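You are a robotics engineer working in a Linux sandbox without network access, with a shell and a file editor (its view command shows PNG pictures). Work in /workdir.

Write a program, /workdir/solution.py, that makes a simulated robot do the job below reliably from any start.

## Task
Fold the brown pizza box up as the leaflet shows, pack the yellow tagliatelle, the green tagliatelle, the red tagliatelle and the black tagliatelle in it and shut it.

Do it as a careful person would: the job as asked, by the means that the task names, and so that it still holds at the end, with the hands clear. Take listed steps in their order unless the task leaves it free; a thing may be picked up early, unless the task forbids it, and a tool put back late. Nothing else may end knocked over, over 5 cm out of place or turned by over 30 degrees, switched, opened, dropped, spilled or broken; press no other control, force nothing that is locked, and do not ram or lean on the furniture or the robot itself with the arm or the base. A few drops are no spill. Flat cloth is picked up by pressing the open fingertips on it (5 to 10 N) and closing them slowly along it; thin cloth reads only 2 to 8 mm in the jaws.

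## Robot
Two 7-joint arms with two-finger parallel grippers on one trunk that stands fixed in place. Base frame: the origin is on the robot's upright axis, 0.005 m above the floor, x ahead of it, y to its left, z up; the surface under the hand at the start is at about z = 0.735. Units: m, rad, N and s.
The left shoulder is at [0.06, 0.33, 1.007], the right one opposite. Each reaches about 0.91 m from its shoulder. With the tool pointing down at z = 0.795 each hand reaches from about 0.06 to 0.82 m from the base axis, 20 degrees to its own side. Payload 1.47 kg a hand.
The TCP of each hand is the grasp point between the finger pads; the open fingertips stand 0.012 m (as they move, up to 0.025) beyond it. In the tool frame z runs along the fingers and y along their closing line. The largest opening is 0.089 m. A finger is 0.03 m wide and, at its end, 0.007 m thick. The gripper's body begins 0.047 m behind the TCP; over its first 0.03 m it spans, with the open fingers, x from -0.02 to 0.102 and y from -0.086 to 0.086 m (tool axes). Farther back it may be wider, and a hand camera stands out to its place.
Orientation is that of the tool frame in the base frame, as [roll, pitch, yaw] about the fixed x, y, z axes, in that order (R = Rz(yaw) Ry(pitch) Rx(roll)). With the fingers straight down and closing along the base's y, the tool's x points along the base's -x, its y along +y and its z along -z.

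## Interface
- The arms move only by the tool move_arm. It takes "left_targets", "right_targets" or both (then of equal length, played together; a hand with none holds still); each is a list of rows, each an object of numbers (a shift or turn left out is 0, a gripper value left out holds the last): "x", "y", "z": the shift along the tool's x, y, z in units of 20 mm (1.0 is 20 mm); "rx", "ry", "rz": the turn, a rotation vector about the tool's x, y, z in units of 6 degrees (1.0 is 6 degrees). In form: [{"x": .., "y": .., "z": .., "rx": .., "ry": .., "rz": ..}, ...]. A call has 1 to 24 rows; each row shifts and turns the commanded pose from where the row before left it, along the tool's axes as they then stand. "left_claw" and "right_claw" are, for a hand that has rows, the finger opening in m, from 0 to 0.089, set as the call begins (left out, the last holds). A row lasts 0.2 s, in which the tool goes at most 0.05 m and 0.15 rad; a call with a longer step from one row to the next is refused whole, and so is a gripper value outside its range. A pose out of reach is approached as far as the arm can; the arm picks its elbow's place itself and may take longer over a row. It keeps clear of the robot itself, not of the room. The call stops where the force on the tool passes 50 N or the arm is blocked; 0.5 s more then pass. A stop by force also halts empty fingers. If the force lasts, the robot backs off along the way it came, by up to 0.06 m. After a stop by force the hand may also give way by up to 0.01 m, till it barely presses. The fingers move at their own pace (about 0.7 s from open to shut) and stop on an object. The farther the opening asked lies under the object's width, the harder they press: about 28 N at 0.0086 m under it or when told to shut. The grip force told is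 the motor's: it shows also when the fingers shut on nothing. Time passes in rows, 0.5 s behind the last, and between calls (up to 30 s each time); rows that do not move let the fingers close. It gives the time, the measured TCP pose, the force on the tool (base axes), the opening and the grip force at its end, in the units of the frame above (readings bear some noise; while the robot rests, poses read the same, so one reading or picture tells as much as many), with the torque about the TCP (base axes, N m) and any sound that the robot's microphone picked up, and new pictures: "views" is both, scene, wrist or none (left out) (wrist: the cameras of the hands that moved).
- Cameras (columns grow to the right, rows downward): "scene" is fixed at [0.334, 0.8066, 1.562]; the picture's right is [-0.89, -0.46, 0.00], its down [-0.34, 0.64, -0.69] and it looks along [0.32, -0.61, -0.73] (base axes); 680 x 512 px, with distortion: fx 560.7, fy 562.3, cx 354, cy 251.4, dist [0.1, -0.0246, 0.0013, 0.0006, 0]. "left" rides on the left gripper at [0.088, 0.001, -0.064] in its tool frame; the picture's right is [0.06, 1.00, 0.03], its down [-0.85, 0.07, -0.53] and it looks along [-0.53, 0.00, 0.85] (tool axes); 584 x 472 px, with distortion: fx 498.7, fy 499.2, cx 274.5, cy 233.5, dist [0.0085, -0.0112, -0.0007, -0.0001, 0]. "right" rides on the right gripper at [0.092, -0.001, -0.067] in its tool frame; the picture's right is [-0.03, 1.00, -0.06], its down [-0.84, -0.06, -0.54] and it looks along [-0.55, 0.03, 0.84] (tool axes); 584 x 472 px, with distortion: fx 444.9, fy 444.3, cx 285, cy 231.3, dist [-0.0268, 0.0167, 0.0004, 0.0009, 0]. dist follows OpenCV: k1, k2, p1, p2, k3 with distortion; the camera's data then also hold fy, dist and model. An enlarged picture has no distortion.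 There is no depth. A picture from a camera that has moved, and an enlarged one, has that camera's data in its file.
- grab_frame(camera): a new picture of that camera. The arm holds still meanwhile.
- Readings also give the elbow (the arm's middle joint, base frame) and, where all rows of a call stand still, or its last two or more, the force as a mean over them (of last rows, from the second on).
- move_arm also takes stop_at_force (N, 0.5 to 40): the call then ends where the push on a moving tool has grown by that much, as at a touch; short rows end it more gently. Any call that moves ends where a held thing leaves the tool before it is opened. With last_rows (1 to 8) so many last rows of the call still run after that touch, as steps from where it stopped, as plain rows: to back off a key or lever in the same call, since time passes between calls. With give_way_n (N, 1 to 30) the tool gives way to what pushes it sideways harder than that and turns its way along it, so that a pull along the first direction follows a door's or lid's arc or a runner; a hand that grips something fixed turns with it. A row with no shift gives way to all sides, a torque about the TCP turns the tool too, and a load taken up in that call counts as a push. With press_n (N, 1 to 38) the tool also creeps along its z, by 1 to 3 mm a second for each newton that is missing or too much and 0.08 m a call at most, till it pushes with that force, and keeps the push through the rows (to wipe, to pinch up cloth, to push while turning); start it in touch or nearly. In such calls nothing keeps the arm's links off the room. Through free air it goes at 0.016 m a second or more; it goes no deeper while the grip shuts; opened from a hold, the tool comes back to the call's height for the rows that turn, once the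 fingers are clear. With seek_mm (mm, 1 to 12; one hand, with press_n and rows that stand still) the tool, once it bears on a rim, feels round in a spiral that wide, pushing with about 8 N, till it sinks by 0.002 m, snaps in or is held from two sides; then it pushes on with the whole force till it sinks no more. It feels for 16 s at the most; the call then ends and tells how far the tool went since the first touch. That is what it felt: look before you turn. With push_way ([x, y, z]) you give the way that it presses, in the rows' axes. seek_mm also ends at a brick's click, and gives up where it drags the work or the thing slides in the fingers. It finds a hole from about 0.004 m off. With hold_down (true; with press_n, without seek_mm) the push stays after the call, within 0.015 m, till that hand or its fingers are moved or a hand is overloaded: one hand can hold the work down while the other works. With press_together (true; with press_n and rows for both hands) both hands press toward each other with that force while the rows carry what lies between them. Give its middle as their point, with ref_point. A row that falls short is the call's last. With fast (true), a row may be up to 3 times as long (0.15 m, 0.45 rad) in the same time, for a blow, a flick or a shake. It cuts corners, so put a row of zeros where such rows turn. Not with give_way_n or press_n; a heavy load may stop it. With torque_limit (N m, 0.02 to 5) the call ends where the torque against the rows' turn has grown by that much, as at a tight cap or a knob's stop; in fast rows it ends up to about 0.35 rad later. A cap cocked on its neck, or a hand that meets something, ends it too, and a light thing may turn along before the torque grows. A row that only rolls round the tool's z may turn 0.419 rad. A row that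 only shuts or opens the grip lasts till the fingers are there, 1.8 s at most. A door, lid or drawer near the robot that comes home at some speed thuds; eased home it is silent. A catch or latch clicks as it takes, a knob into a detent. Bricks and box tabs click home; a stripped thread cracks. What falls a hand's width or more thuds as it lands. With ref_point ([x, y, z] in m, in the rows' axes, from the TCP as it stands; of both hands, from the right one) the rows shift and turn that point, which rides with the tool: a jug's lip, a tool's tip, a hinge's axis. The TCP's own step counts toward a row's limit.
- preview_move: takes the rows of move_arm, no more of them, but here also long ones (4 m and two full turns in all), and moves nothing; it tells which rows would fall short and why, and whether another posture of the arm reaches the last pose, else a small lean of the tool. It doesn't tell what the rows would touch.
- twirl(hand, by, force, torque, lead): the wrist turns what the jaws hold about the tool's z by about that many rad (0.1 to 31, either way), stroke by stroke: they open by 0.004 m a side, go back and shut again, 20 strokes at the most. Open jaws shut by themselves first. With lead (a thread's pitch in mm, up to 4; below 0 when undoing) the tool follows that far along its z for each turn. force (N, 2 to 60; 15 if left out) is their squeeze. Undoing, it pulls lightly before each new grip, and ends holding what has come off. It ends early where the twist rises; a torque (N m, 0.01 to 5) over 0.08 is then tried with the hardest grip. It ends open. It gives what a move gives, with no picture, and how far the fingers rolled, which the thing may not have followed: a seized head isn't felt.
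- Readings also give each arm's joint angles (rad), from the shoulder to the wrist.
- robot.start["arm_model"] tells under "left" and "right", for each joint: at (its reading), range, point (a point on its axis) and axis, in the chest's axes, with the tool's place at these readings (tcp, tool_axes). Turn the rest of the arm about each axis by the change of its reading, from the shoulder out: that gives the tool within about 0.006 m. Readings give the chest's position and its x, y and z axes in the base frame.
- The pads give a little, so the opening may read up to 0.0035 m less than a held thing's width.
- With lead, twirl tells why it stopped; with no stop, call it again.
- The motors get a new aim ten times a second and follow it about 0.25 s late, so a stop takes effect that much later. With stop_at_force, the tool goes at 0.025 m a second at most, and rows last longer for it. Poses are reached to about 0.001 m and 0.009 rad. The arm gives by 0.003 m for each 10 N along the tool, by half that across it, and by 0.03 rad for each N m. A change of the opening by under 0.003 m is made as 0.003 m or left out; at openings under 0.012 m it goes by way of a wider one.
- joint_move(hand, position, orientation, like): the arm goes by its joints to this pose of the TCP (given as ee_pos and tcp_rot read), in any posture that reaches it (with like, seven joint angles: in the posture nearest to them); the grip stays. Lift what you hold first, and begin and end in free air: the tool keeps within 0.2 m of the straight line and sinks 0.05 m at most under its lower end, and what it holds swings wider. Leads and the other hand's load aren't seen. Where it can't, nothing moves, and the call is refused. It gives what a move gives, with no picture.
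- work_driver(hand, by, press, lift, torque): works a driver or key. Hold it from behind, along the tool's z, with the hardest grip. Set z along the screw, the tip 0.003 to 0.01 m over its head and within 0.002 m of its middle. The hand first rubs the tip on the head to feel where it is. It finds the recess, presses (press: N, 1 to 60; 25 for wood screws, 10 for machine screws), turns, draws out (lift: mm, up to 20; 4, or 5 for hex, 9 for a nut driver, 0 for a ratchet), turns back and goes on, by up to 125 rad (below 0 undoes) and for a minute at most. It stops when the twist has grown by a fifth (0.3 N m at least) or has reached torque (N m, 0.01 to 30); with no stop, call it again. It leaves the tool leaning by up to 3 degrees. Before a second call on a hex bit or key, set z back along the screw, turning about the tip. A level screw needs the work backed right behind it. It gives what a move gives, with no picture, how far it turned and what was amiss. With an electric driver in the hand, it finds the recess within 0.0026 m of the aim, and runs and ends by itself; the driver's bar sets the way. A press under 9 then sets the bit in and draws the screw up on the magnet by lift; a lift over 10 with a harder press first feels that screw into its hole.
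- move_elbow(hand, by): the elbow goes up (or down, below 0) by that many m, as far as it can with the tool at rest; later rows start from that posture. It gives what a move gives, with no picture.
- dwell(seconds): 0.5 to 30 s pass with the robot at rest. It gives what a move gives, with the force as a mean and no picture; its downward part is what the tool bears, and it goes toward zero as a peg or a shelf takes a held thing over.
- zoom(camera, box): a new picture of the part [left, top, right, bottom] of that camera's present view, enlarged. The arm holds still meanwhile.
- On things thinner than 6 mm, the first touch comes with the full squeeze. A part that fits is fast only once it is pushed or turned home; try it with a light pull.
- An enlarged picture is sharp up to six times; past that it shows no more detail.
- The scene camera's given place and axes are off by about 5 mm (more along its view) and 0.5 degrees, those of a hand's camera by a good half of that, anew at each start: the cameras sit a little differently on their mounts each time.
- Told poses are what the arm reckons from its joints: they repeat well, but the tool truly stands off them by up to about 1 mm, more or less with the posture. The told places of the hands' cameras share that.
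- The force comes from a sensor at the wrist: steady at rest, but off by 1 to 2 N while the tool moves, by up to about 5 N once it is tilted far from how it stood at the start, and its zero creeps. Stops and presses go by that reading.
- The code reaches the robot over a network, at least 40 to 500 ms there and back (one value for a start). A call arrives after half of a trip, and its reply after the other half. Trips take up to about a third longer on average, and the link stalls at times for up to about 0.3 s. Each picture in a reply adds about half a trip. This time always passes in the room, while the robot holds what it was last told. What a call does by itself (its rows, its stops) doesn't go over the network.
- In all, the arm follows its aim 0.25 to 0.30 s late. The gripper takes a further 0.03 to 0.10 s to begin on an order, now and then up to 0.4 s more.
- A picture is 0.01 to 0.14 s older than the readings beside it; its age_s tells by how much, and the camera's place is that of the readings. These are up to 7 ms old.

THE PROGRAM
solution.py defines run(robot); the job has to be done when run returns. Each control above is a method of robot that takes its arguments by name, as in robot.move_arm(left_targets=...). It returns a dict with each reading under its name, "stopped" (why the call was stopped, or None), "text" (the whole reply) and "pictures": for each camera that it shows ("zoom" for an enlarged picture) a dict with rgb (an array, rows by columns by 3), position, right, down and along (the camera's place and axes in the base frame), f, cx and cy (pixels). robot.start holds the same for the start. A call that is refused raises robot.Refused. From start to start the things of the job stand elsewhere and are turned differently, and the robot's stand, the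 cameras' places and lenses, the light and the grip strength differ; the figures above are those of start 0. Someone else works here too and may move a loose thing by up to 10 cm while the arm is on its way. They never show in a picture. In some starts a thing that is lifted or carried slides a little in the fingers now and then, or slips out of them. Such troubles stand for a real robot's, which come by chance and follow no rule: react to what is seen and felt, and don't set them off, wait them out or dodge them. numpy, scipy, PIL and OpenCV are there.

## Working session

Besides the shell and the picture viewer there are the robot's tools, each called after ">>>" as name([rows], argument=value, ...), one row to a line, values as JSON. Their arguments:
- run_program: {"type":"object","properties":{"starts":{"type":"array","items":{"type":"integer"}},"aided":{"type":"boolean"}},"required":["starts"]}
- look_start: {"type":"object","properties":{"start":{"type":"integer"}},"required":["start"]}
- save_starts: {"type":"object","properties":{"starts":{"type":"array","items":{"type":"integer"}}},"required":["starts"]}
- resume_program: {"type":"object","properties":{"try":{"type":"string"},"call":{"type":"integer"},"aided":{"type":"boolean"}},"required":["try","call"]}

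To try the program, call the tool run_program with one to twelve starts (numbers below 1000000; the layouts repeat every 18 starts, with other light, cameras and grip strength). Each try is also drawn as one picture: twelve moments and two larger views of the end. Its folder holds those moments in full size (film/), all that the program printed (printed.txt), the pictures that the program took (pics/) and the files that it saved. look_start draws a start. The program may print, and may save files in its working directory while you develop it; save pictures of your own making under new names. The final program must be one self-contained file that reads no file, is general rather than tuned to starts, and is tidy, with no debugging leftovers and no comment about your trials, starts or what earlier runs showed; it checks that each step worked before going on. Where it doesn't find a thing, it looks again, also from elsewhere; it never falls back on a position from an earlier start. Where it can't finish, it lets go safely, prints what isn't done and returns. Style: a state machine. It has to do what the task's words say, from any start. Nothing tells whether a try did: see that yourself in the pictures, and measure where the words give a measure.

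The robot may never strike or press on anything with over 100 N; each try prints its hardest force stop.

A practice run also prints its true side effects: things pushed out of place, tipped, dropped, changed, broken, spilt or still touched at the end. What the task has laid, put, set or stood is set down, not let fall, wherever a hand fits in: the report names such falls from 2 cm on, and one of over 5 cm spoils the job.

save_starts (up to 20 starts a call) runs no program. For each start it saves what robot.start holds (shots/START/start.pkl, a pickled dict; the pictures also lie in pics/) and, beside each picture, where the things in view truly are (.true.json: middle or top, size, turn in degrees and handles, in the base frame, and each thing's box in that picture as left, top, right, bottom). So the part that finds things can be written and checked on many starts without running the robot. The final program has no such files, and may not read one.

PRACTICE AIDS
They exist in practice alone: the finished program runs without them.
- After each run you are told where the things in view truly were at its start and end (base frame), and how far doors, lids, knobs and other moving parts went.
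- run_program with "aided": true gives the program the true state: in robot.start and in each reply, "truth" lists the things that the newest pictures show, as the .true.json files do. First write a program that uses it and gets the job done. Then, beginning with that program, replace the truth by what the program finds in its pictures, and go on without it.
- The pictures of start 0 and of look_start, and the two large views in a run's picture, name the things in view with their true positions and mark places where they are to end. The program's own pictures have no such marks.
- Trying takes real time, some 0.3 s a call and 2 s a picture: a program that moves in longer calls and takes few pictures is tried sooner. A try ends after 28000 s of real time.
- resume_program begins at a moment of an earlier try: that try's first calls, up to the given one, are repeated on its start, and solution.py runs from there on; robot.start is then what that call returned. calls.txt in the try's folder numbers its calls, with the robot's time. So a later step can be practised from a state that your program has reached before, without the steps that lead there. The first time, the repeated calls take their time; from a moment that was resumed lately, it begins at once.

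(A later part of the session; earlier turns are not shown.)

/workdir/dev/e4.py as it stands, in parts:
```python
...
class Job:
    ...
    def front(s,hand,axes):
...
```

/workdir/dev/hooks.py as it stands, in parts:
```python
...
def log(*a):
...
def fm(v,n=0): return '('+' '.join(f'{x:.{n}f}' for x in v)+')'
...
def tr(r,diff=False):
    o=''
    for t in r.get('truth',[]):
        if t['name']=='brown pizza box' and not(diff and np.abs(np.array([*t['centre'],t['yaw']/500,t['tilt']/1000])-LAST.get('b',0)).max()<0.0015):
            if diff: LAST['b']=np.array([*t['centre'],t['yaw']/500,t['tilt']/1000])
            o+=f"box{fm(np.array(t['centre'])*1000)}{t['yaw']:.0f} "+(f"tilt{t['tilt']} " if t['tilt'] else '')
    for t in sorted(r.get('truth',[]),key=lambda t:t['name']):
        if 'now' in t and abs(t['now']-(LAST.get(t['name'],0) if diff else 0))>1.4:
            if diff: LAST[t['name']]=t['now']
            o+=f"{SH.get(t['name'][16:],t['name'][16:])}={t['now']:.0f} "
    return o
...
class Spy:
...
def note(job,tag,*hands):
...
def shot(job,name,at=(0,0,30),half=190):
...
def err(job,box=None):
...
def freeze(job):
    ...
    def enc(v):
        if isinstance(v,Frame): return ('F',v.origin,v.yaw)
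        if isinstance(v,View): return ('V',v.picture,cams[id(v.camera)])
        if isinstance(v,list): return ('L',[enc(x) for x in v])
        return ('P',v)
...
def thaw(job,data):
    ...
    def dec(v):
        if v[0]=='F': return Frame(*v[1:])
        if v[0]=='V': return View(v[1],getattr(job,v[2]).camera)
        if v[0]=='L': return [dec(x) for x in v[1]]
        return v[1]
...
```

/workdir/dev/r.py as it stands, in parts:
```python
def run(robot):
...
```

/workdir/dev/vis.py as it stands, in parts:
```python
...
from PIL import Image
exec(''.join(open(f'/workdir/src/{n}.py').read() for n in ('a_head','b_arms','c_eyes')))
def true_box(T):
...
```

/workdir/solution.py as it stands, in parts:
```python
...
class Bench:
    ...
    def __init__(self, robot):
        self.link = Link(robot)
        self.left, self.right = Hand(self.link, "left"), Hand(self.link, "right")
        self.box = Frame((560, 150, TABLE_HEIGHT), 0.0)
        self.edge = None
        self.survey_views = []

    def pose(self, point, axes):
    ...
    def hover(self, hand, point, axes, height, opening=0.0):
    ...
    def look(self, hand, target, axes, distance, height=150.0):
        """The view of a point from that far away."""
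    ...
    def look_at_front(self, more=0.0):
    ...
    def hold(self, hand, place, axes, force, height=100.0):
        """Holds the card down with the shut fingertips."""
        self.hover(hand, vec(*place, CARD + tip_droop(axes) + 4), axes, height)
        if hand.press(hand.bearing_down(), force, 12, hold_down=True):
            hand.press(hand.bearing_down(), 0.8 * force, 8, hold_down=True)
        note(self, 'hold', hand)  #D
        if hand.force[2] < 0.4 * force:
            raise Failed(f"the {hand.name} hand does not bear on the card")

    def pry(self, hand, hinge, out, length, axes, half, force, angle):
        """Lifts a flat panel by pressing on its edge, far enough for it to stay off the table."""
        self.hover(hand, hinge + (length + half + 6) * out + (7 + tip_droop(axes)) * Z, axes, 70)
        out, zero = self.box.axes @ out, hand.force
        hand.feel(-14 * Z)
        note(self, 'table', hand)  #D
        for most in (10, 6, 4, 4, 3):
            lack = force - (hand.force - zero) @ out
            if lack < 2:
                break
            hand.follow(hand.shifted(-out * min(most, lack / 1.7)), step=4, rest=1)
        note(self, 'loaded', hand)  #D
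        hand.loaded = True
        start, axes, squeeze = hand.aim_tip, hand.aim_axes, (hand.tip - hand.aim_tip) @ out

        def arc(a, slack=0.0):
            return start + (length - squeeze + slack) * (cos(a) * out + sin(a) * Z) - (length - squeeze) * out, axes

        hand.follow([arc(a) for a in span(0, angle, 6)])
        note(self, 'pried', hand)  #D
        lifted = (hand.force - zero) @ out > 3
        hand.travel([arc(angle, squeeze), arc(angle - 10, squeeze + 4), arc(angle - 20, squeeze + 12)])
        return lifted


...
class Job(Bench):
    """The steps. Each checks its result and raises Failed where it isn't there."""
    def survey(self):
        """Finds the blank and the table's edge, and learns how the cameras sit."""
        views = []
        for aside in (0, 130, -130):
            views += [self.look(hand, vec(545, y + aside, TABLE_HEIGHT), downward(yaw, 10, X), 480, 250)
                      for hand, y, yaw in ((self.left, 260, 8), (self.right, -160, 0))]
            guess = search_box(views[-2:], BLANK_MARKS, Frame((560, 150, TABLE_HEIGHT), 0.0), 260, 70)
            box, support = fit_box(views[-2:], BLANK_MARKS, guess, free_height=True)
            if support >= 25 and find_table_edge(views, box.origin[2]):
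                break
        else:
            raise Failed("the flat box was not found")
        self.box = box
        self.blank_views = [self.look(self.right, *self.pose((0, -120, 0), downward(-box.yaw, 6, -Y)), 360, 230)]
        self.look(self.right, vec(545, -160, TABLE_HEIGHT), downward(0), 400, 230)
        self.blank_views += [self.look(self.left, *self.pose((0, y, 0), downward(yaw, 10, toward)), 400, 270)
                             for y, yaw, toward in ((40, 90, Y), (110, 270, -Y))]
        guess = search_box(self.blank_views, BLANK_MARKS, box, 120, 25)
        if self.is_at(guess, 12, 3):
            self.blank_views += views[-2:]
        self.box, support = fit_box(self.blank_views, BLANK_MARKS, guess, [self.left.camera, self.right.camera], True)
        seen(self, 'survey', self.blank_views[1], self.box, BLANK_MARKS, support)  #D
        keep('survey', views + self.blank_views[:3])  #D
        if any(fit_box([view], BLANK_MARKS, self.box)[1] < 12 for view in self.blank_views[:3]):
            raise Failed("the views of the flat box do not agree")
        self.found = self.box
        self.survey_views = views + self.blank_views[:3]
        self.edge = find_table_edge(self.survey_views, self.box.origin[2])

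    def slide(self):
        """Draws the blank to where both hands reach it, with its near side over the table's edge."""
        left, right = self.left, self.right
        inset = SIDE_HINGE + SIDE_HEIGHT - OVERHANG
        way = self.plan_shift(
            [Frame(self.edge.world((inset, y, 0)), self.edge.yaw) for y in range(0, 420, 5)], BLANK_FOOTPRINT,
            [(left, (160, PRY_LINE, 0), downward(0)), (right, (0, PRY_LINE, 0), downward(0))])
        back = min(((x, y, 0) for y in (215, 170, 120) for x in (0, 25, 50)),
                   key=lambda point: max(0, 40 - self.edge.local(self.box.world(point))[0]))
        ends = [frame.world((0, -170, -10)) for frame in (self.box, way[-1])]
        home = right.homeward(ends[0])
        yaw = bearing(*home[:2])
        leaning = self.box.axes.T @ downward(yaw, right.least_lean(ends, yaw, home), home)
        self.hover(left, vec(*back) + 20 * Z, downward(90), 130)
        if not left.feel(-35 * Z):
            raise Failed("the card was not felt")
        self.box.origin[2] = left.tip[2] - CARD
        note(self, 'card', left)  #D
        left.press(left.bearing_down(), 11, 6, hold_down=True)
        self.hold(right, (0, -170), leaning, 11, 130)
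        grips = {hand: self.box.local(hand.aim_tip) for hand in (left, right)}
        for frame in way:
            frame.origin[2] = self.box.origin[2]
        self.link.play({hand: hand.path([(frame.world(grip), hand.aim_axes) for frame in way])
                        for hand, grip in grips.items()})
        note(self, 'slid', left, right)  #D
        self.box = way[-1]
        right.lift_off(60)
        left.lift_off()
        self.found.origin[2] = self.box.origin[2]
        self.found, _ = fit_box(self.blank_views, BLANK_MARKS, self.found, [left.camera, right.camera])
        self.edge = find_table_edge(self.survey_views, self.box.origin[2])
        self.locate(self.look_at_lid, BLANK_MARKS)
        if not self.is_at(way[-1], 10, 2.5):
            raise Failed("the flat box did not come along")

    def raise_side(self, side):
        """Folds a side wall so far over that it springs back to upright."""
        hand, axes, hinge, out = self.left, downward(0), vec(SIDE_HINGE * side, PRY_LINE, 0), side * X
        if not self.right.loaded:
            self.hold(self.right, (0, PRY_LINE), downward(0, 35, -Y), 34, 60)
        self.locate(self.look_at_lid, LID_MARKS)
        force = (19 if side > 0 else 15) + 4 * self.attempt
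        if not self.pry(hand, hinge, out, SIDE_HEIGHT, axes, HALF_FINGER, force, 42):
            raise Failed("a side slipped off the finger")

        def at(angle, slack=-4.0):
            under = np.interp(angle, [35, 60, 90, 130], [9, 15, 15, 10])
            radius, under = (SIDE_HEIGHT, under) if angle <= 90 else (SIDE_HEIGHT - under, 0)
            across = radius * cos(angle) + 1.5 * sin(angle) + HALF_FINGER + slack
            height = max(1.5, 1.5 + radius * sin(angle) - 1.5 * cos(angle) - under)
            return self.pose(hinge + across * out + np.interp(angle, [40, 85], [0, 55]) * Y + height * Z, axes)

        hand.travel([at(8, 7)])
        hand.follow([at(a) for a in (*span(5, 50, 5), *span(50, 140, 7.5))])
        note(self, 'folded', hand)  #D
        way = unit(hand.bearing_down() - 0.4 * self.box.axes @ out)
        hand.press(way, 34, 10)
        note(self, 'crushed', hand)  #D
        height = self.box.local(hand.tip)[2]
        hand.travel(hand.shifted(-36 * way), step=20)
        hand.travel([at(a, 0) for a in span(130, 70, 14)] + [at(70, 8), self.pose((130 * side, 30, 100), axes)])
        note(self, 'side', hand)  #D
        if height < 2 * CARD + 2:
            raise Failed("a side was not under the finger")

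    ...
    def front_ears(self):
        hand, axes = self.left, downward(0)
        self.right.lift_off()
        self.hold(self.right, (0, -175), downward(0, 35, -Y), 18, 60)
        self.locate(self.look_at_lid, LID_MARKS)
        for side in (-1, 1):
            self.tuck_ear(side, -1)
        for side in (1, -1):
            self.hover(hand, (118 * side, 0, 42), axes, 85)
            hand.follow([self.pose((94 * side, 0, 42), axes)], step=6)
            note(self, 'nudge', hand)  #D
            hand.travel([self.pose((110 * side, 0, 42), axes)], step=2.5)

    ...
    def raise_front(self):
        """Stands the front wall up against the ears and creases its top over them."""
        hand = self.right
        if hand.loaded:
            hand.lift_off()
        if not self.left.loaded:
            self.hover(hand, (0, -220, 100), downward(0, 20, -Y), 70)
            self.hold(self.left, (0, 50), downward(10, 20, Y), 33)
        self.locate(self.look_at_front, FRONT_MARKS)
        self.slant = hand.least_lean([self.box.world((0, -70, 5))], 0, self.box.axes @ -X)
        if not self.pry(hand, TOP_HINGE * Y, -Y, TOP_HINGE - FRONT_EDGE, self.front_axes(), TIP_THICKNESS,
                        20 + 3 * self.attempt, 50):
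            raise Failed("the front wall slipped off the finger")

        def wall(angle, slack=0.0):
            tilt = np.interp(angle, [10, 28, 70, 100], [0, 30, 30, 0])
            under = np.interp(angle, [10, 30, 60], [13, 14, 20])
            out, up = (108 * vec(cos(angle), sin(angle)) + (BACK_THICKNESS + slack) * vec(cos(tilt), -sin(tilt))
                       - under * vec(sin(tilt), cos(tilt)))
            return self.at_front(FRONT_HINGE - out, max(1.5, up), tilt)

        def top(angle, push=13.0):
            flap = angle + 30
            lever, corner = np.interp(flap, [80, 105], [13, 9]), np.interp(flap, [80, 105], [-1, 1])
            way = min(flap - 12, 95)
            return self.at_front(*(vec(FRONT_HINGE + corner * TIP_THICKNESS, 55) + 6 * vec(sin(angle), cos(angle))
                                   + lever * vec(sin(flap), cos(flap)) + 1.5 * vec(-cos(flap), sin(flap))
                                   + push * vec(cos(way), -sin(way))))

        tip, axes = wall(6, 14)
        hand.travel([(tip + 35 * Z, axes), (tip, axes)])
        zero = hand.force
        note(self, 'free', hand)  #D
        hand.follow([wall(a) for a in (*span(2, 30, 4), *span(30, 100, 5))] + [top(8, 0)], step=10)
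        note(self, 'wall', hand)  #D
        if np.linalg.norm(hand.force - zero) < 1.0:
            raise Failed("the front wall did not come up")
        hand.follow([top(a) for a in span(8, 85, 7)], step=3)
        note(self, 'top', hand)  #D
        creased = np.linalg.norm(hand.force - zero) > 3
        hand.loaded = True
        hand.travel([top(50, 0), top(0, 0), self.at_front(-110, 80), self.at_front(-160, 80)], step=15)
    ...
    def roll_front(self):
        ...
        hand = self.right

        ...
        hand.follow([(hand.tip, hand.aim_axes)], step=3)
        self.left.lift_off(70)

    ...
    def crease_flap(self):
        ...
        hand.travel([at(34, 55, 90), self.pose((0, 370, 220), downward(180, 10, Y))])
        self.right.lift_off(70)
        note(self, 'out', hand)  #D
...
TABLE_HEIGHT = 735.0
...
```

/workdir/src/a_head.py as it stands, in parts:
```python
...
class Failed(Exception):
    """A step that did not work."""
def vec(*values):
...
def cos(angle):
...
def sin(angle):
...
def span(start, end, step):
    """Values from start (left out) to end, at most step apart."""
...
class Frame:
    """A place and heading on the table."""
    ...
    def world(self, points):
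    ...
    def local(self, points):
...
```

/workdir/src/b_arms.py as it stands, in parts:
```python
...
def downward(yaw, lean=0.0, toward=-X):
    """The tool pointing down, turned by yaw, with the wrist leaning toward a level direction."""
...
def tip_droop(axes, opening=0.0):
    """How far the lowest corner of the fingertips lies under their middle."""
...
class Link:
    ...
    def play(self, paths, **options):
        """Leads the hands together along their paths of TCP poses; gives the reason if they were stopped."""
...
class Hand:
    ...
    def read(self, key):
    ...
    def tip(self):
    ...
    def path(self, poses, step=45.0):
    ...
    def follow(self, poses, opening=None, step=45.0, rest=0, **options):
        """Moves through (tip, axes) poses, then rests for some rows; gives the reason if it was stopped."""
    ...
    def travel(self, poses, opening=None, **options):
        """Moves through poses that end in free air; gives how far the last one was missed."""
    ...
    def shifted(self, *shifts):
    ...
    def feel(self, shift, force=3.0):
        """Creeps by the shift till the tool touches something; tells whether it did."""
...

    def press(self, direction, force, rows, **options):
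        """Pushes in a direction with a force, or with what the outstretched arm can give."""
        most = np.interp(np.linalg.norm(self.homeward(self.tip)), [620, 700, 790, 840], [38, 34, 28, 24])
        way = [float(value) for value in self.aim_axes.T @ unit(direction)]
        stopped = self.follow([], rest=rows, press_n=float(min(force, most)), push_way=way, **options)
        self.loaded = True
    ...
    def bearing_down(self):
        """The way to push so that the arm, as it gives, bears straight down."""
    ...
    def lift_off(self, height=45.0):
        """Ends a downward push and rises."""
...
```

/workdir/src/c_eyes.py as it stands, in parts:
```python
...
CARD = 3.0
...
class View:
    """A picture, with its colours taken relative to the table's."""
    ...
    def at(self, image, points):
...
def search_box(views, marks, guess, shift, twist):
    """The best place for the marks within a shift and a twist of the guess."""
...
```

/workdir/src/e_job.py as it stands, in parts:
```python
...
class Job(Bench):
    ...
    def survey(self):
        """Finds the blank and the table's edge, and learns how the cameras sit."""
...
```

>>> run_program(starts=[4,7,11], aided=true)

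```text
start 4: the program ran to its end; ended at 260 s after 133 calls; force stops 0; side effects: gift box is still touched; picture: runs/035_start4/film.png
truly, at the start (base frame, m): brown pizza box middle [0.61, 0.265, 0.74], turned 29.0 degrees; tagliatelle middle [0.6, -0.186, 0.752], turned 76.0 degrees; brown pizza box inside top [0.609, 0.266, 0.742], turned 29.0 degrees; tagliatelle middle [0.681, -0.094, 0.752], turned -146.0 degrees; tagliatelle middle [0.57, 0.007, 0.752], turned 27.0 degrees; tagliatelle middle [0.799, -0.108, 0.752], turned -153.0 degrees; brown pizza box left back ear middle [0.461, 0.311, 0.74], turned to 0.0 degrees (shut 90.0, open 0.0); brown pizza box left side middle [0.515, 0.213, 0.74], turned to 0.0 degrees (shut 90.0, open 0.0); brown pizza box left lid wing middle [0.416, 0.415, 0.74], turned to 0.0 degrees (shut 90.0, open 0.0); brown pizza box back wall middle [0.555, 0.364, 0.74], turned to -0.0 degrees (shut 90.0, open 0.0); yellow salt vial middle [0.68, -0.29, 0.794], turned -80.0 degrees; brown pizza box left front ear middle [0.569, 0.114, 0.74], turned to -0.0 degrees (shut 90.0, open 0.0); brown pizza box lid middle [0.503, 0.459, 0.74], turned to -0.0 degrees (shut 90.0, open 0.0); brown pizza box front wall middle [0.664, 0.166, 0.74], turned to -0.0 degrees (shut 90.0, open 0.0); brown pizza box right back ear middle [0.65, 0.416, 0.74], turned to 0.0 degrees (shut 90.0, open 0.0); brown pizza box wall top middle [0.679, 0.139, 0.74], turned to -0.0 degrees (shut 90.0, open 0.0)
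truly, at the end (base frame, m): brown pizza box middle [0.583, 0.285, 0.74], turned 5.0 degrees; brown pizza box inside top [0.583, 0.287, 0.742], turned 5.0 degrees; tagliatelle middle [0.799, -0.108, 0.752], turned -153.0 degrees; brown pizza box left back ear middle [0.521, 0.364, 0.769], turned to 88.1 degrees (shut 90.0, open 0.0); brown pizza box back wall middle [0.573, 0.398, 0.74], turned to 0.0 degrees (shut 90.0, open 0.0); brown pizza box right back ear middle [0.63, 0.374, 0.769], turned to 88.1 degrees (shut 90.0, open 0.0); brown pizza box left front ear middle [0.536, 0.196, 0.769], turned to 85.7 degrees (shut 90.0, open 0.0); brown pizza box right front ear middle [0.645, 0.205, 0.769], turned to 84.7 degrees (shut 90.0, open 0.0); brown pizza box left side middle [0.499, 0.278, 0.767], turned to 84.7 degrees (shut 90.0, open 0.0); brown pizza box front wall middle [0.593, 0.173, 0.74], turned to 0.0 degrees (shut 90.0, open 0.0); brown pizza box right side middle [0.666, 0.293, 0.767], turned to 85.2 degrees (shut 90.0, open 0.0); brown pizza box wall top middle [0.596, 0.143, 0.74], turned to -0.0 degrees (shut 90.0, open 0.0); brown pizza box inner wall middle [0.598, 0.115, 0.748], turned to 17.5 degrees (shut 90.0, open 0.0); brown pizza box lid middle [0.563, 0.506, 0.74], turned to -0.0 degrees (shut 90.0, open 0.0); brown pizza box left lid wing middle [0.466, 0.501, 0.74], turned to 0.1 degrees (shut 90.0, open 0.0); brown pizza box right lid wing middle [0.66, 0.518, 0.74], turned to 0.0 degrees (shut 90.0, open 0.0)
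truly, parts that move: brown pizza box left back ear turns from 90 (shut) to 0 (open) degrees: 0 at the start, -78.9 to 167.8 on the way, 88.1 at the end; brown pizza box left side turns from 90 (shut) to 0 (open) degrees: 0 at the start, -0.1 to 161.8 on the way, 84.7 at the end; brown pizza box left lid wing turns from 90 (shut) to 0 (open) degrees: 0 at the start, 0 to 0.1 on the way, 0.1 at the end; brown pizza box back wall turns from 90 (shut) to 0 (open) degrees: -0 at the start, -0.4 to -0 on the way, 0 at the end; brown pizza box left front ear turns from 90 (shut) to 0 (open) degrees: -0 at the start, -78.9 to 162.6 on the way, 85.7 at the end; brown pizza box lid turns from 90 (shut) to 0 (open) degrees: -0 at the start, -0 to -0 on the way, -0 at the end; brown pizza box front wall turns from 90 (shut) to 0 (open) degrees: -0 at the start, -0.2 to 0.1 on the way, 0 at the end; brown pizza box right back ear turns from 90 (shut) to 0 (open) degrees: 0 at the start, -78.9 to 167.5 on the way, 88.1 at the end

start 7: the program ran to its end; ended at 152 s after 85 calls; force stops 0; side effects: gift box is still touched; picture: runs/035_start7/film.png
truly, at the start (base frame, m): brown pizza box middle [0.502, 0.117, 0.736], turned 21.0 degrees; tagliatelle middle [0.445, -0.412, 0.747], turned 85.0 degrees; brown pizza box inside top [0.501, 0.119, 0.737], turned 21.0 degrees; tagliatelle middle [0.543, -0.268, 0.747], turned 114.0 degrees; tagliatelle middle [0.523, -0.202, 0.747], turned -39.0 degrees; tagliatelle middle [0.42, -0.135, 0.747], turned 63.0 degrees; brown pizza box front wall middle [0.542, 0.011, 0.736], turned to -0.0 degrees (shut 90.0, open 0.0); brown pizza box wall top middle [0.553, -0.017, 0.736], turned to -0.0 degrees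 (shut 90.0, open 0.0); brown pizza box inner wall middle [0.563, -0.044, 0.736], turned to -0.0 degrees (shut 90.0, open 0.0); black salt vial middle [0.587, -0.449, 0.789], turned 49.0 degrees; brown pizza box right front ear middle [0.643, 0.05, 0.736], turned to -0.0 degrees (shut 90.0, open 0.0); brown pizza box left front ear middle [0.441, -0.027, 0.736], turned to -0.0 degrees (shut 90.0, open 0.0); brown pizza box right side middle [0.603, 0.156, 0.736], turned to -0.0 degrees (shut 90.0, open 0.0); brown pizza box left side middle [0.401, 0.078, 0.736], turned to -0.0 degrees (shut 90.0, open 0.0); red salt vial middle [0.484, -0.547, 0.789], turned 156.0 degrees; pizza box leaflet middle [0.828, 0.086, 0.867], turned -74.0 degrees
truly, at the end (base frame, m): brown pizza box middle [0.446, 0.147, 0.736], turned 0.0 degrees; tagliatelle middle [0.445, -0.412, 0.747], turned 85.0 degrees; brown pizza box inside top [0.445, 0.148, 0.737], turned 0.0 degrees; brown pizza box front wall middle [0.446, 0.033, 0.736], turned to 0.0 degrees (shut 90.0, open 0.0); brown pizza box wall top middle [0.446, 0.003, 0.736], turned to -0.0 degrees (shut 90.0, open 0.0); brown pizza box right front ear middle [0.554, 0.035, 0.738], turned to 0.0 degrees (shut 90.0, open 0.0); brown pizza box right side middle [0.554, 0.147, 0.738], turned to 3.3 degrees (shut 90.0, open 0.0); brown pizza box inner wall middle [0.446, -0.026, 0.736], turned to 0.0 degrees (shut 90.0, open 0.0); brown pizza box left front ear middle [0.338, 0.033, 0.736], turned to 0.0 degrees (shut 90.0, open 0.0); brown pizza box left side middle [0.337, 0.146, 0.736], turned to 0.0 degrees (shut 90.0, open 0.0); brown pizza box right back ear middle [0.553, 0.26, 0.738], turned to 0.0 degrees (shut 90.0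, open 0.0); brown pizza box back wall middle [0.445, 0.26, 0.736], turned to 0.0 degrees (shut 90.0, open 0.0); brown pizza box left back ear middle [0.337, 0.259, 0.736], turned to 0.0 degrees (shut 90.0, open 0.0); pizza box leaflet middle [0.828, 0.086, 0.867], turned -74.0 degrees; brown pizza box right lid wing middle [0.542, 0.372, 0.736], turned to 0.0 degrees (shut 90.0, open 0.0); brown pizza box lid middle [0.444, 0.368, 0.736], turned to -0.0 degrees (shut 90.0, open 0.0)
truly, parts that move: brown pizza box front wall turns from 90 (shut) to 0 (open) degrees: -0 at the start, -0 to -0 on the way, 0 at the end; brown pizza box wall top turns from 90 (shut) to 0 (open) degrees: -0 at the start, -0 to -0 on the way, -0 at the end; brown pizza box inner wall turns from 90 (shut) to 0 (open) degrees: -0 at the start, -0 to -0 on the way, 0 at the end; brown pizza box right front ear turns from 90 (shut) to 0 (open) degrees: -0 at the start, -0 to -0 on the way, 0 at the end; brown pizza box left front ear turns from 90 (shut) to 0 (open) degrees: -0 at the start, -0 to -0 on the way, 0 at the end; brown pizza box right side turns from 90 (shut) to 0 (open) degrees: -0 at the start, -0 to 7.6 on the way, 3.3 at the end; brown pizza box left side turns from 90 (shut) to 0 (open) degrees: -0 at the start, -0 to -0 on the way, 0 at the end; brown pizza box back wall turns from 90 (shut) to 0 (open) degrees: -0 at the start, -0 to -0 on the way, 0 at the end

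start 11: the program ran to its end; ended at 242 s after 119 calls; force stops 0; side effects: gift box is still touched; picture: runs/035_start11/film.png
truly, at the start (base frame, m): brown pizza box middle [0.609, 0.142, 0.739], turned -5.0 degrees; tagliatelle middle [0.625, -0.232, 0.75], turned -12.0 degrees; brown pizza box inside top [0.609, 0.144, 0.74], turned -5.0 degrees; tagliatelle middle [0.746, -0.169, 0.75], turned 6.0 degrees; tagliatelle middle [0.788, -0.299, 0.75], turned 67.0 degrees; tagliatelle middle [0.795, -0.066, 0.75], turned 132.0 degrees; brown pizza box left side middle [0.501, 0.152, 0.739], turned to -0.0 degrees (shut 90.0, open 0.0); brown pizza box left back ear middle [0.512, 0.264, 0.739], turned to 0.0 degrees (shut 90.0, open 0.0); brown pizza box left front ear middle [0.491, 0.04, 0.739], turned to -0.0 degrees (shut 90.0, open 0.0); brown pizza box back wall middle [0.62, 0.255, 0.739], turned to -0.0 degrees (shut 90.0, open 0.0); brown pizza box front wall middle [0.598, 0.029, 0.739], turned to -0.0 degrees (shut 90.0, open 0.0); brown pizza box inner wall middle [0.593, -0.03, 0.739], turned to -0.0 degrees (shut 90.0, open 0.0); brown pizza box wall top middle [0.595, 0.0, 0.739], turned to -0.0 degrees (shut 90.0, open 0.0); brown pizza box left lid wing middle [0.533, 0.375, 0.739], turned to 0.0 degrees (shut 90.0, open 0.0); brown pizza box lid middle [0.63, 0.362, 0.739], turned to 0.0 degrees (shut 90.0, open 0.0); brown pizza box right side middle [0.717, 0.132, 0.739], turned to -0.0 degrees (shut 90.0, open 0.0)
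truly, at the end (base frame, m): brown pizza box middle [0.589, 0.196, 0.739], turned -4.0 degrees; brown pizza box inside top [0.589, 0.198, 0.74], turned -4.0 degrees; tagliatelle middle [0.746, -0.169, 0.75], turned 6.0 degrees; tagliatelle middle [0.788, -0.299, 0.75], turned 67.0 degrees; tagliatelle middle [0.795, -0.066, 0.75], turned 132.0 degrees; brown pizza box left back ear middle [0.54, 0.284, 0.768], turned to 87.4 degrees (shut 90.0, open 0.0); brown pizza box back wall middle [0.596, 0.309, 0.739], turned to 0.0 degrees (shut 90.0, open 0.0); brown pizza box right back ear middle [0.649, 0.276, 0.768], turned to 88.4 degrees (shut 90.0, open 0.0); brown pizza box left front ear middle [0.528, 0.114, 0.768], turned to 85.2 degrees (shut 90.0, open 0.0); brown pizza box right front ear middle [0.638, 0.107, 0.768], turned to 84.5 degrees (shut 90.0, open 0.0); brown pizza box front wall middle [0.581, 0.083, 0.739], turned to 0.1 degrees (shut 90.0, open 0.0); brown pizza box left side middle [0.505, 0.202, 0.765], turned to 84.7 degrees (shut 90.0, open 0.0); brown pizza box right side middle [0.673, 0.191, 0.765], turned to 83.7 degrees (shut 90.0, open 0.0); brown pizza box wall top middle [0.579, 0.053, 0.739], turned to -1.1 degrees (shut 90.0, open 0.0); brown pizza box inner wall middle [0.577, 0.024, 0.743], turned to 11.2 degrees (shut 90.0, open 0.0); brown pizza box lid middle [0.604, 0.417, 0.739], turned to -0.1 degrees (shut 90.0, open 0.0)
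truly, parts that move: brown pizza box left side turns from 90 (shut) to 0 (open) degrees: -0 at the start, -0 to 161.5 on the way, 84.7 at the end; brown pizza box left back ear turns from 90 (shut) to 0 (open) degrees: 0 at the start, -77.8 to 165.7 on the way, 87.4 at the end; brown pizza box left front ear turns from 90 (shut) to 0 (open) degrees: -0 at the start, -77.8 to 161.6 on the way, 85.2 at the end; brown pizza box back wall turns from 90 (shut) to 0 (open) degrees: -0 at the start, -0 to 0.1 on the way, 0 at the end; brown pizza box front wall turns from 90 (shut) to 0 (open) degrees: -0 at the start, -0.2 to 0.1 on the way, 0.1 at the end; brown pizza box inner wall turns from 90 (shut) to 0 (open) degrees: -0 at the start, -0 to 33.7 on the way, 11.2 at the end; brown pizza box wall top turns from 90 (shut) to 0 (open) degrees: -0 at the start, -1.1 to 13.4 on the way, -1.1 at the end; brown pizza box left lid wing turns from 90 (shut) to 0 (open) degrees: 0 at the start, 0 to 0 on the way, 0 at the end
```

```bash
cd /workdir
cut -c1-140 runs/035_start4/log.txt; echo; cut -c1-140 runs/035_start7/log.txt; echo; grep -v -E "table|rest|ear |locate" runs/035_start11/log.txt | cut -c1-140
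```

```text
== 0 survey real0
   ! 5 right hand out of reach, approached as far as the arm can: row 8 (row 8: the arm is stretched; short by 0.012 m and 0.0 rad)
   ! 6 right hand out of reach, approached as far as the arm can: row 1 (row 1: the arm is stretched; short by 0.011 m and 0.0 rad)
15 survey err(0.7 -0.7)0.2 moved (0 0) 0.0 sup217 c0.70
== 15 slide real15
station (141 256 0) 25 -> (107 280 0) 0 cost 687 gap 20
18 t26 card l(-0.2 215.0 3.0) F(0.4 0.0 0.3) box(610 265 740)29 
22 t36 hold r(-1.8 -168.7 6.9) F(0.6 -0.7 8.4) lF(-1 -0 12) 
23 t40 slid l(67.2 231.8 2.5) F(-4.7 -0.0 11.4) r(-90.8 -120.0 7.2) F(4.9 -2.6 11.3) box(582 280 740)10 
29 locate err(0.6 -0.2)0.1 moved (7 -6) 5.7 sup40 c0.40
FAILED the flat box did not come along
station (114 273 0) 6 -> (107 280 0) 0 cost 685 gap 20
31 t53 card l(-0.6 214.6 3.0) F(0.1 -0.1 0.5) 
34 t60 hold r(-0.7 -171.2 3.3) F(0.2 -0.4 9.4) 
35 t64 slid l(12.7 219.5 3.1) F(-5.2 -3.2 13.8) r(-20.5 -165.2 3.7) F(4.9 -0.9 10.6) box(577 285 740)6 
39 locate err(0.8 -0.0)0.3 moved (3 -1) 1.5 sup42 c0.41
== 39 raise_side 1 real78
42 t77 hold r(-1.3 -61.4 4.5) F(-0.0 1.4 20.9) lF(0 0 -0) 
44 locate err(0.5 -0.6)0.3 moved (0 -0) -0.0 sup35 c0.87
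46 t82 table l(157.3 -59.2 -0.0) F(0.8 0.2 1.4) rF(-0 2 31) 
49 t86 loaded l(147.3 -58.0 5.0) F(17.2 -0.5 0.1) rF(-4 -0 33) box(575 285 740)6 Rs=5 
50 t88 pried l(134.2 -58.0 36.5) F(11.2 0.6 4.4) Rs=43 
53 t95 folded l(63.9 -4.2 33.9) F(5.2 0.3 1.7) Rs=135 
54 t98 crushed l(52.3 -4.4 17.2) F(12.0 -1.1 15.3) RBe=-79 RFe=-79 Rs=161 
56 t102 side l(131.6 29.7 98.3) F(0.1 -0.0 -0.1) RBe=-38 RFe=-38 Rs=84 
== 56 raise_side -1 real119
58 locate err(0.7 -0.5)-0.1 moved (-3 0) 0.4 sup35 c0.87
60 t110 table l(-156.5 -60.0 -5.7) F(0.4 0.1 0.1) 
64 t115 loaded l(-146.0 -60.5 -6.6) F(-13.7 0.6 5.8) rF(0 2 31) box(577 285 740)6 
65 t117 pried l(-135.3 -60.2 22.8) F(-15.9 0.6 5.0) box(580 285 740)6 Ls=33 
68 t124 folded l(-61.5 -4.9 30.5) F(0.4 0.2 0.1) Ls=14 
69 t126 crushed l(-57.7 -3.0 2.3) F(-7.6 1.1 16.0) 
71 t130 side l(-130.3 30.4 100.6) F(0.1 0.4 -0.3) 
FAILED a side was not under the finger
73 locate err(1.2 0.1)0.3 moved (5 -1) -0.5 sup35 c0.87
75 t136 table l(-157.7 -59.7 -7.1) F(0.2 -0.1 0.1) 
80 t143 loaded l(-144.1 -59.3 -11.3) F(-16.7 0.4 3.0) rF(7 3 28) box(584 284 740)5 Ls=10 
81 t145 pried l(-127.4 -59.7 20.1) F(-8.6 1.4 3.7) Ls=49 
84 t152 folded l(-62.9 -5.4 31.4) F(-5.8 -0.6 2.0) Ls=135 
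85 t155 crushed l(-52.6 -5.4 14.8) F(-8.4 -0.5 21.3) LBe=-79 LFe=-79 Ls=162 
87 t158 side l(-129.8 29.0 100.0) F(0.2 -0.0 -0.2) LBe=-38 LFe=-38 Ls=84 
== 87 back_ears real189
89 locate err(0.4 0.3)-0.1 moved (5 -2) -0.6 sup35 c0.90
91 t168 ear l(60.1 48.2 31.1) F(-0.4 0.6 -0.3) RBe=168 Rs=82 
92 t171 rest 0.6 l(59.8 116.8 84.1) F(0.2 0.1 0.1) RBe=88 
94 t178 ear l(-60.7 48.5 32.1) F(0.8 0.2 -0.1) LBe=168 
95 t181 rest 0.9 l(-59.7 116.6 84.7) F(-0.1 -0.0 0.1) LBe=88 
== 95 front_ears real215
98 t187 hold r(-1.3 -175.6 4.4) F(-0.2 0.8 14.5) box(580 283 740)5 
100 locate err(1.0 -0.3)0.1 moved (-5 0) -0.2 sup35 c0.88
102 t197 ear l(-60.9 -48.7 32.0) F(0.7 0.1 0.1) rF(-0 1 19) LFe=163 Ls=72 
103 t200 rest 0.6 l(-59.6 -117.1 85.0) F(0.1 0.2 -0.1) LFe=86 
105 t207 ear l(60.1 -48.4 32.0) F(-0.2 0.1 0.2) RFe=161 Rs=74 
106 t210 rest 0.2 l(59.4 -116.6 84.9) F(0.0 0.2 0.3) RFe=85 
108 t214 nudge l(96.1 0.0 43.3) F(3.1 0.2 -0.2) Rs=92 
111 t222 nudge l(-95.3 0.3 41.1) F(-3.5 0.6 1.1) Ls=92 Rs=85 
== 112 raise_front real267
116 t233 hold l(-1.4 50.2 3.0) F(-4.1 0.3 28.6) rF(0 -0 0) Ls=85 
120 locate err(0.9 -1.3)0.3 moved (1 -0) -0.1 sup16 c1.00
123 t242 table r(-1.0 -211.3 4.3) F(-0.4 -0.7 2.2) lF(-4 0 36) 
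128 t248 loaded r(2.1 -201.3 4.3) F(-4.1 -17.2 7.2) box(582 284 740)5 
129 t251 pried r(3.2 -179.4 44.4) F(-4.0 -14.0 13.2) box(583 286 740)5 I=44 T=8 
131 t254 free r(0.4 -222.1 7.5) F(0.3 0.1 -0.1) I=18 T=-0 
132 t260 wall r(-0.4 -85.5 76.8) F(0.2 0.1 0.2) 
FAILED the front wall did not come up

== 0 survey real0
14 survey err(1.3 2.1)0.3 moved (0 0) 0.0 sup191 c0.69
== 14 slide real14
station (161 124 0) 24 -> (107 150 0) 0 cost 563 gap 18
17 t25 card l(-1.4 214.3 3.0) F(0.0 0.0 0.5) box(502 117 736)21 
22 t36 hold r(-1.5 -170.4 2.0) F(-0.7 0.3 10.2) lF(-1 -1 12) 
23 t39 slid l(45.8 241.6 3.0) F(-4.5 -1.3 12.8) r(-106.1 -111.8 2.1) F(4.0 -3.3 11.6) box(466 140 736)4 
29 locate err(-0.6 1.1)-0.3 moved (17 -4) 6.6 sup43 c0.45
FAILED the flat box did not come along
station (124 146 0) 7 -> (107 150 0) 0 cost 561 gap 18
31 t53 card l(0.5 214.3 3.0) F(-0.1 0.0 0.3) box(465 140 736)3 
34 t60 hold r(-1.2 -171.4 1.8) F(-1.5 -1.0 10.5) 
35 t63 slid l(6.7 217.6 2.5) F(-4.3 -1.7 14.1) r(-32.2 -164.8 2.2) F(5.5 -1.1 10.9) box(457 143 736)0 
39 locate err(-0.7 1.7)0.4 moved (8 -1) 2.8 sup43 c0.46
FAILED the flat box did not come along
station (115 149 0) 3 -> (107 150 0) 0 cost 560 gap 18
41 t76 card l(-0.3 215.2 3.0) F(0.2 0.1 0.7) 
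44 t83 hold r(-1.0 -170.3 2.2) F(-0.3 -0.6 10.1) 
45 t87 slid l(1.7 216.1 2.7) F(-4.7 -1.2 14.0) r(-12.3 -168.6 2.1) F(5.1 -0.8 9.6) box(454 144 736)-1 
49 locate err(-0.4 1.8)0.6 moved (6 -0) 1.6 sup43 c0.46
== 49 raise_side 1 real101
52 t101 hold r(-1.9 -61.8 3.6) F(-2.2 -1.5 28.7) lF(0 0 0) 
54 locate err(-0.4 1.7)0.6 moved (-0 0) -0.0 sup35 c0.87
56 t107 table l(155.3 -61.6 -0.3) F(0.0 0.0 0.0) rF(-3 -2 38) 
60 t112 loaded l(148.5 -60.0 5.8) F(17.6 -1.1 -0.6) Rs=6 
61 t114 pried l(125.9 -60.8 26.6) F(0.2 0.0 0.1) box(452 145 736)-1 Rs=0 
FAILED a side slipped off the finger
64 locate err(-0.0 0.9)0.1 moved (-2 1) 0.5 sup35 c0.87
66 t124 table l(157.7 -59.7 -0.0) F(0.2 0.0 0.2) 
71 t130 loaded l(146.3 -56.7 7.0) F(20.0 -0.0 -0.2) rF(-7 -2 40) box(449 146 736)0 Rs=6 
72 t132 pried l(122.1 -59.7 26.1) F(0.1 -0.2 -0.2) Rs=0 
FAILED a side slipped off the finger
75 locate err(0.3 1.0)0.5 moved (-3 1) 0.6 sup35 c0.86
77 t141 table l(156.9 -59.8 0.1) F(0.1 -0.1 0.2) 
82 t147 loaded l(146.4 -56.7 8.4) F(23.4 -0.5 0.1) box(445 147 736)0 Rs=8 
83 t149 pried l(120.3 -59.3 24.8) F(0.2 -0.1 -0.2) Rs=3 
FAILED a side slipped off the finger

== 0 survey real0
14 survey err(0.4 -0.1)0.6 moved (0 0) 0.0 sup161 c0.62
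== 14 slide real14
station (143 137 0) -8 -> (107 195 0) 0 cost 625 gap 120
17 t26 card l(0.4 214.9 3.0) F(0.2 0.0 0.6) box(609 142 739)-6 
21 t36 hold r(-1.6 -170.7 2.6) F(-0.9 -0.2 9.8) lF(-0 -0 11) 
22 t39 slid l(-70.4 262.5 2.6) F(3.6 -2.3 10.4) r(-20.4 -120.0 2.7) F(1.1 -5.0 12.1) box(579 192 739)0 
== 26 raise_side 1 real50
29 t53 hold r(-1.6 -61.6 4.5) F(-2.8 -1.5 26.1) lF(0 0 -0) box(577 194 739)1 
36 t65 loaded l(149.1 -59.5 4.8) F(17.6 -1.8 -0.9) Rs=5 
37 t67 pried l(135.8 -59.3 35.7) F(12.7 -0.2 3.2) Rs=42 
40 t74 folded l(64.6 -5.0 34.4) F(5.2 -0.1 2.1) Rs=134 
41 t77 crushed l(52.9 -5.2 18.0) F(13.2 -1.4 15.9) box(575 195 739)1 RBe=-74 RFe=-74 Rs=161 
43 t82 side l(128.9 29.8 96.1) F(-0.0 -0.3 -0.1) RBe=-35 RFe=-35 Rs=83 
== 43 raise_side -1 real95
50 t94 loaded l(-148.9 -60.2 -7.5) F(-13.3 0.9 5.0) 
51 t96 pried l(-138.1 -59.9 21.3) F(-13.2 0.8 0.7) rF(1 2 35) box(579 195 739)1 Ls=32 
54 t103 folded l(-61.0 -4.3 30.5) F(-0.0 -0.2 -0.3) rF(5 3 33) box(589 195 739)-4 Ls=12 
55 t106 crushed l(-56.2 -2.1 2.7) F(-5.7 0.7 15.9) Ls=9 
57 t109 side l(-129.7 29.8 100.2) F(0.0 0.5 0.0) 
FAILED a side was not under the finger
66 t122 loaded l(-149.1 -60.0 -11.1) F(-17.9 0.6 3.2) Ls=4 
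67 t124 pried l(-136.4 -60.1 20.3) F(-19.1 2.3 8.0) Ls=41 
70 t131 folded l(-65.5 -4.6 31.2) F(-8.8 -0.2 4.3) LBe=-4 LFe=-4 Ls=137 
71 t134 crushed l(-55.4 -4.8 15.1) F(-12.7 0.6 22.1) LBe=-78 LFe=-78 Ls=162 
73 t137 side l(-130.0 29.6 99.6) F(-0.3 0.5 -0.2) LBe=-37 LFe=-37 Ls=84 
== 73 back_ears real167
== 81 front_ears real197
84 t168 hold r(-1.6 -176.1 4.2) F(-0.3 -1.0 15.1) box(585 193 739)-4 
94 t196 nudge l(95.6 -0.4 42.7) F(3.4 -0.2 -0.2) Rs=92 
97 t203 nudge l(-95.6 0.6 41.3) F(-4.1 1.0 0.9) Ls=92 Rs=84 
== 98 raise_front real247
102 t214 hold l(-0.9 50.6 3.0) F(-4.7 0.6 28.4) rF(-0 -0 -1) Ls=85 
114 t230 loaded r(2.7 -200.6 0.0) F(-2.4 -18.1 7.3) box(588 195 739)-4 
115 t233 pried r(3.9 -181.6 38.3) F(-2.8 -16.6 11.6) lF(-3 4 36) I=34 T=13 
117 t236 free r(0.2 -221.7 2.4) F(0.1 -0.2 -0.1) I=11 T=-1 
118 t242 wall r(-0.3 -85.5 72.5) F(0.1 -0.2 0.2) 
FAILED the front wall did not come up
```

```bash
cd /workdir && cat > dev/ed.py <<'E'
class Ed:
    def __init__(s,n): s.p=f'/workdir/src/{n}.py' if '/' not in n else n;s.t=open(s.p).read()
    def r(s,a,b,n=1):
        assert s.t.count(a)>=1 and (n==0 or s.t.count(a)==n),(s.t.count(a),a)
        s.t=s.t.replace(a,b);open(s.p,'w').write(s.t);return s
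    def between(s,a,b,new):
        i=s.t.index(a);j=s.t.index(b,i+1) if b else len(s.t)
        s.t=s.t[:i]+new+s.t[j:];open(s.p,'w').write(s.t);return s
E
python3 - <<'E'
exec(open('/workdir/dev/ed.py').read())
e=Ed('b_arms')
e.r('''    def press(self, direction, force, rows, **options):
        """Pushes in a direction with a force, or with what the outstretched arm can give."""''','''    def press(self, direction, force, rows, poses=(), **options):
        """Pushes with a force, or with what the outstretched arm can give, through the poses and some rows more."""''')
e.r("self.follow([], rest=rows, press_n","self.follow(poses, rest=rows, press_n")
e=Ed('d_work')
e.r('''        self.box = Frame((560, 150, TABLE_HEIGHT), 0.0)
        self.edge = None
        self.survey_views = []
''','''        self.holder = self.edge = None
        self.box = Frame((560, 150, TABLE_HEIGHT), 0.0)
        self.survey_views = []

    @property
    def box(self):
        """Where the box was last seen, shifted as far as the fingers that hold it down have given since."""
        drift = (self.holder.tip - self.anchor) * [1, 1, 0] if self.holder else 0
        return Frame(self.sighted.origin + drift, self.sighted.yaw)

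    @box.setter
    def box(self, frame):
        self.sighted, self.anchor = frame, self.holder.tip if self.holder else None
''')
e.r('''does not bear on the card")
''','''does not bear on the card")
        self.holder, self.anchor = hand, hand.tip

    def let_go(self, height=45.0):
        if self.holder:
            self.holder.lift_off(height)
            self.holder = None
''')
e.between("    def pry(",None,'''    def pry(self, hand, hinge, out, length, axes, half, force):
        """Swings a flat panel up by pressing on its edge, far enough for it to stay off the table."""
        self.hover(hand, hinge + (length + half + 5) * out + (6 + tip_droop(axes)) * Z, axes, 70)
        out, zero = self.box.axes @ out, hand.force
        hand.feel(-18 * Z)
        note(self, 'table', hand)  #D
        hand.press(-out, force, 6)
        note(self, 'loaded', hand)  #D
        ways = [cos(a) * out + sin(a) * Z for a in (*span(0, 24, 3), *span(24, 60, 4))]
        arc = hand.shifted(*(length * (way - out) for way in ways))
        hand.press(-out, force, 0, arc[:4]); note(self, 'pry', hand)  #D
        hand.press(-out, force, 0, arc[4:8]); note(self, 'pry', hand)  #D
        hand.press(-ways[11], force, 0, arc[8:])
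        note(self, 'pried', hand)  #D
        lifted = (hand.force - zero) @ ways[-1] > 3
        hand.travel(hand.shifted(24 * ways[-1], 14 * ways[-1] + 32 * out), step=15)
        note(self, 'off', hand)  #D
        return lifted


''')
e=Ed('e_job')
e.r("(self.right, -160, 0))]","(self.right, -190, 0))]")
e.between("        self.blank_views = [self.look(self.right","        guess = search_box(self.blank_views",'''        self.blank_views = [self.look(self.left, *self.pose((0, y, 0), downward(yaw, 10, toward)), 400, 270)
                            for y, yaw, toward in ((50, 90, Y), (130, 270, -Y))]
        self.blank_views.append(self.look_at_front(60))
''')
e.between("        self.hover(left, vec(*back)","        self.found, _ = fit_box",'''        runs = np.linalg.norm(way[-1].world([back, front]) - self.box.world([back, front]), axis=1) + 1
        forces = 5 + 12 * runs / runs.max()
        self.hover(left, vec(*back) + 20 * Z, downward(90), 130)
        if not left.feel(-35 * Z):
            raise Failed("the card was not felt")
        for frame in (self.sighted, self.found, *way):
            frame.origin[2] = left.tip[2] - CARD
        note(self, 'card', left)  #D
        left.press(left.bearing_down(), forces[0], 6, hold_down=True)
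        self.hold(right, front[:2], leaning, forces[1], 130)
        grips = {hand: (self.box.local(hand.aim_tip), self.box.axes.T @ hand.aim_axes) for hand in (left, right)}
        self.link.play({hand: hand.path([(frame.world(grip), frame.axes @ axes) for frame in way])
                        for hand, (grip, axes) in grips.items()})
        note(self, 'slid', left, right)  #D
        self.box = way[-1]
        self.let_go(60)
        left.lift_off()
''')
e.r("        ends = [frame.world((0, -170, -10)) for","        front = (0, -170, 0)\n        ends = [frame.world(front) - 15 * Z for")
e.r("if not self.right.loaded:","if self.holder is not self.right:",2)
e.r("force = (19 if side > 0 else 15) + 4 * self.attempt","force = (19 if side > 0 else 14) + 3 * self.attempt")
e.r("HALF_FINGER, force, 42)","HALF_FINGER, force)")
e.r("hand.travel([at(8, 7)])","hand.travel([at(12, 5)])")
e.r("hand.follow([at(a) for a in (*span(5, 50, 5), *span(50, 140, 7.5))])","hand.follow([at(a, np.interp(a, [15, 25, 50, 80], [-3, -9, -9, -4])) for a in (*span(12, 50, 5), *span(50, 140, 7.5))])")
e.r('''        self.right.lift_off()
        self.hold(self.right, (0, -175)''','''        self.let_go()
        self.hold(self.right, (0, -175)''')
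e.r('''        if hand.loaded:
            hand.lift_off()
        if not self.left.loaded:
''','''        if self.holder is not self.left:
            self.let_go()
''')
e.r("20 + 3 * self.attempt, 50):","19 + 3 * self.attempt):")
e.r("            out, up = (108 * vec","            radius = np.interp(angle, [30, 60], [103, 107])\n            out, up = (radius * vec")
e.r("wall(6, 14)","wall(6, 16)")
e.r("        self.left.lift_off(70)","        self.let_go(70)").r("        self.right.lift_off(70)","        self.let_go(70)")
e.r("        hand.follow([wall(a) for a in (*span(2, 30, 4), *span(30, 100, 5))] + [top(8, 0)], step=10)",'''        hand.follow([wall(a) for a in span(2, 10, 4)], step=10); note(self, 'wall', hand)  #D
        hand.follow([wall(a) for a in span(10, 30, 4)], step=10); note(self, 'wall', hand)  #D
        hand.follow([wall(a) for a in span(30, 100, 5)] + [top(8, 0)], step=12)''')
e=Ed('/workdir/dev/hooks.py')
e.r("return ('V',v.picture,cams","return ('V',{**v.picture,'rgb':cv2.imencode('.jpg',v.picture['rgb'],[1,93])[1].tobytes()},cams")
e.r("return View(v[1],getattr","return View({**v[1],'rgb':cv2.imdecode(np.frombuffer(v[1]['rgb'],np.uint8),1)},getattr")
e.r("        if isinstance(v,list): return","        if isinstance(v,Hand): return ('H',v.name)\n        if isinstance(v,list): return")
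e.r("        if v[0]=='L':","        if v[0]=='H': return getattr(job,v[1])\n        if v[0]=='L':")
e.r('''o+=f"box{fm(np.array(t['centre'])*1000)}{t['yaw']:.0f} "+''','''o+=(err(JOB[0])+' ' if diff else f"box{fm(np.array(t['centre'])*1000)}{t['yaw']:.0f} ")+''')
e.r("LAST={}","LAST={};JOB=[None]")
E
cat > dev/r.py <<'E'
def run(robot):
    import traceback,base64
    s=JOB[0]=Job(Spy(robot));s.attempt=0;t0=time.time();first=0
    if RESUME: first,NC[0]=RESUME[:2];thaw(s,base64.b64decode(RESUME[2]))
    steps=[('survey',),('slide',),('raise_side',1),('raise_side',-1),('back_ears',),('front_ears',),('raise_front',),('roll_front',),('draw_tray',),('lock_tabs',),('raise_back',),('crease_wing',-1),('crease_wing',1),('set_wing',1),('set_wing',-1),('crease_flap',)]
    try:
        for i,(n,*a) in list(enumerate(steps+[('end',)]))[first:]:
            log('==',i,NC[0],n,*a,f'real{time.time()-t0:.0f}');open(f'state_{i}_{NC[0]}.pkl','wb').write(freeze(s))
            if n=='end' or i==UNTIL: break
            for s.attempt in range(3):
                try: getattr(s,n)(*a);break
                except Failed as e:
                    log('FAILED',e)
                    if n not in('survey','slide','raise_side') or s.attempt==2: raise
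    except Failed as e: pass
    except Exception: log(traceback.format_exc())
    shot(s,'end',(0,60,40),260)
E
cat > dev/mk.py <<'E'
"""mk.py [until] [run step]"""
import sys,glob,base64,py_compile,os
os.chdir('/workdir');a=sys.argv[1:];res=None
if len(a)>1:
    f=glob.glob(f'runs/{a[1]}/state_{a[2]}_*.pkl');f=sorted(f,key=lambda x:int(x[:-4].split('_')[-1]))[int(a[3]) if len(a)>3 else 0];call=int(f[:-4].split('_')[-1])
    res=(int(a[2]),call,base64.b64encode(open(f,'rb').read()).decode());print('resume',a[1],'call',call)
t=''.join(open(f).read() for f in ['src/a_head.py','src/c_eyes.py','src/b_arms.py','dev/hooks.py',*sorted(glob.glob('src/[d-z]_*.py')),'dev/r.py'])
open('solution.py','w').write(t+f"\nUNTIL={a[0] if a else 99}\nRESUME={res!r}\n");py_compile.compile('solution.py',doraise=True);os.system('date')
E
python3 dev/mk.py
```

```text
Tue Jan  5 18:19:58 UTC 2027
```

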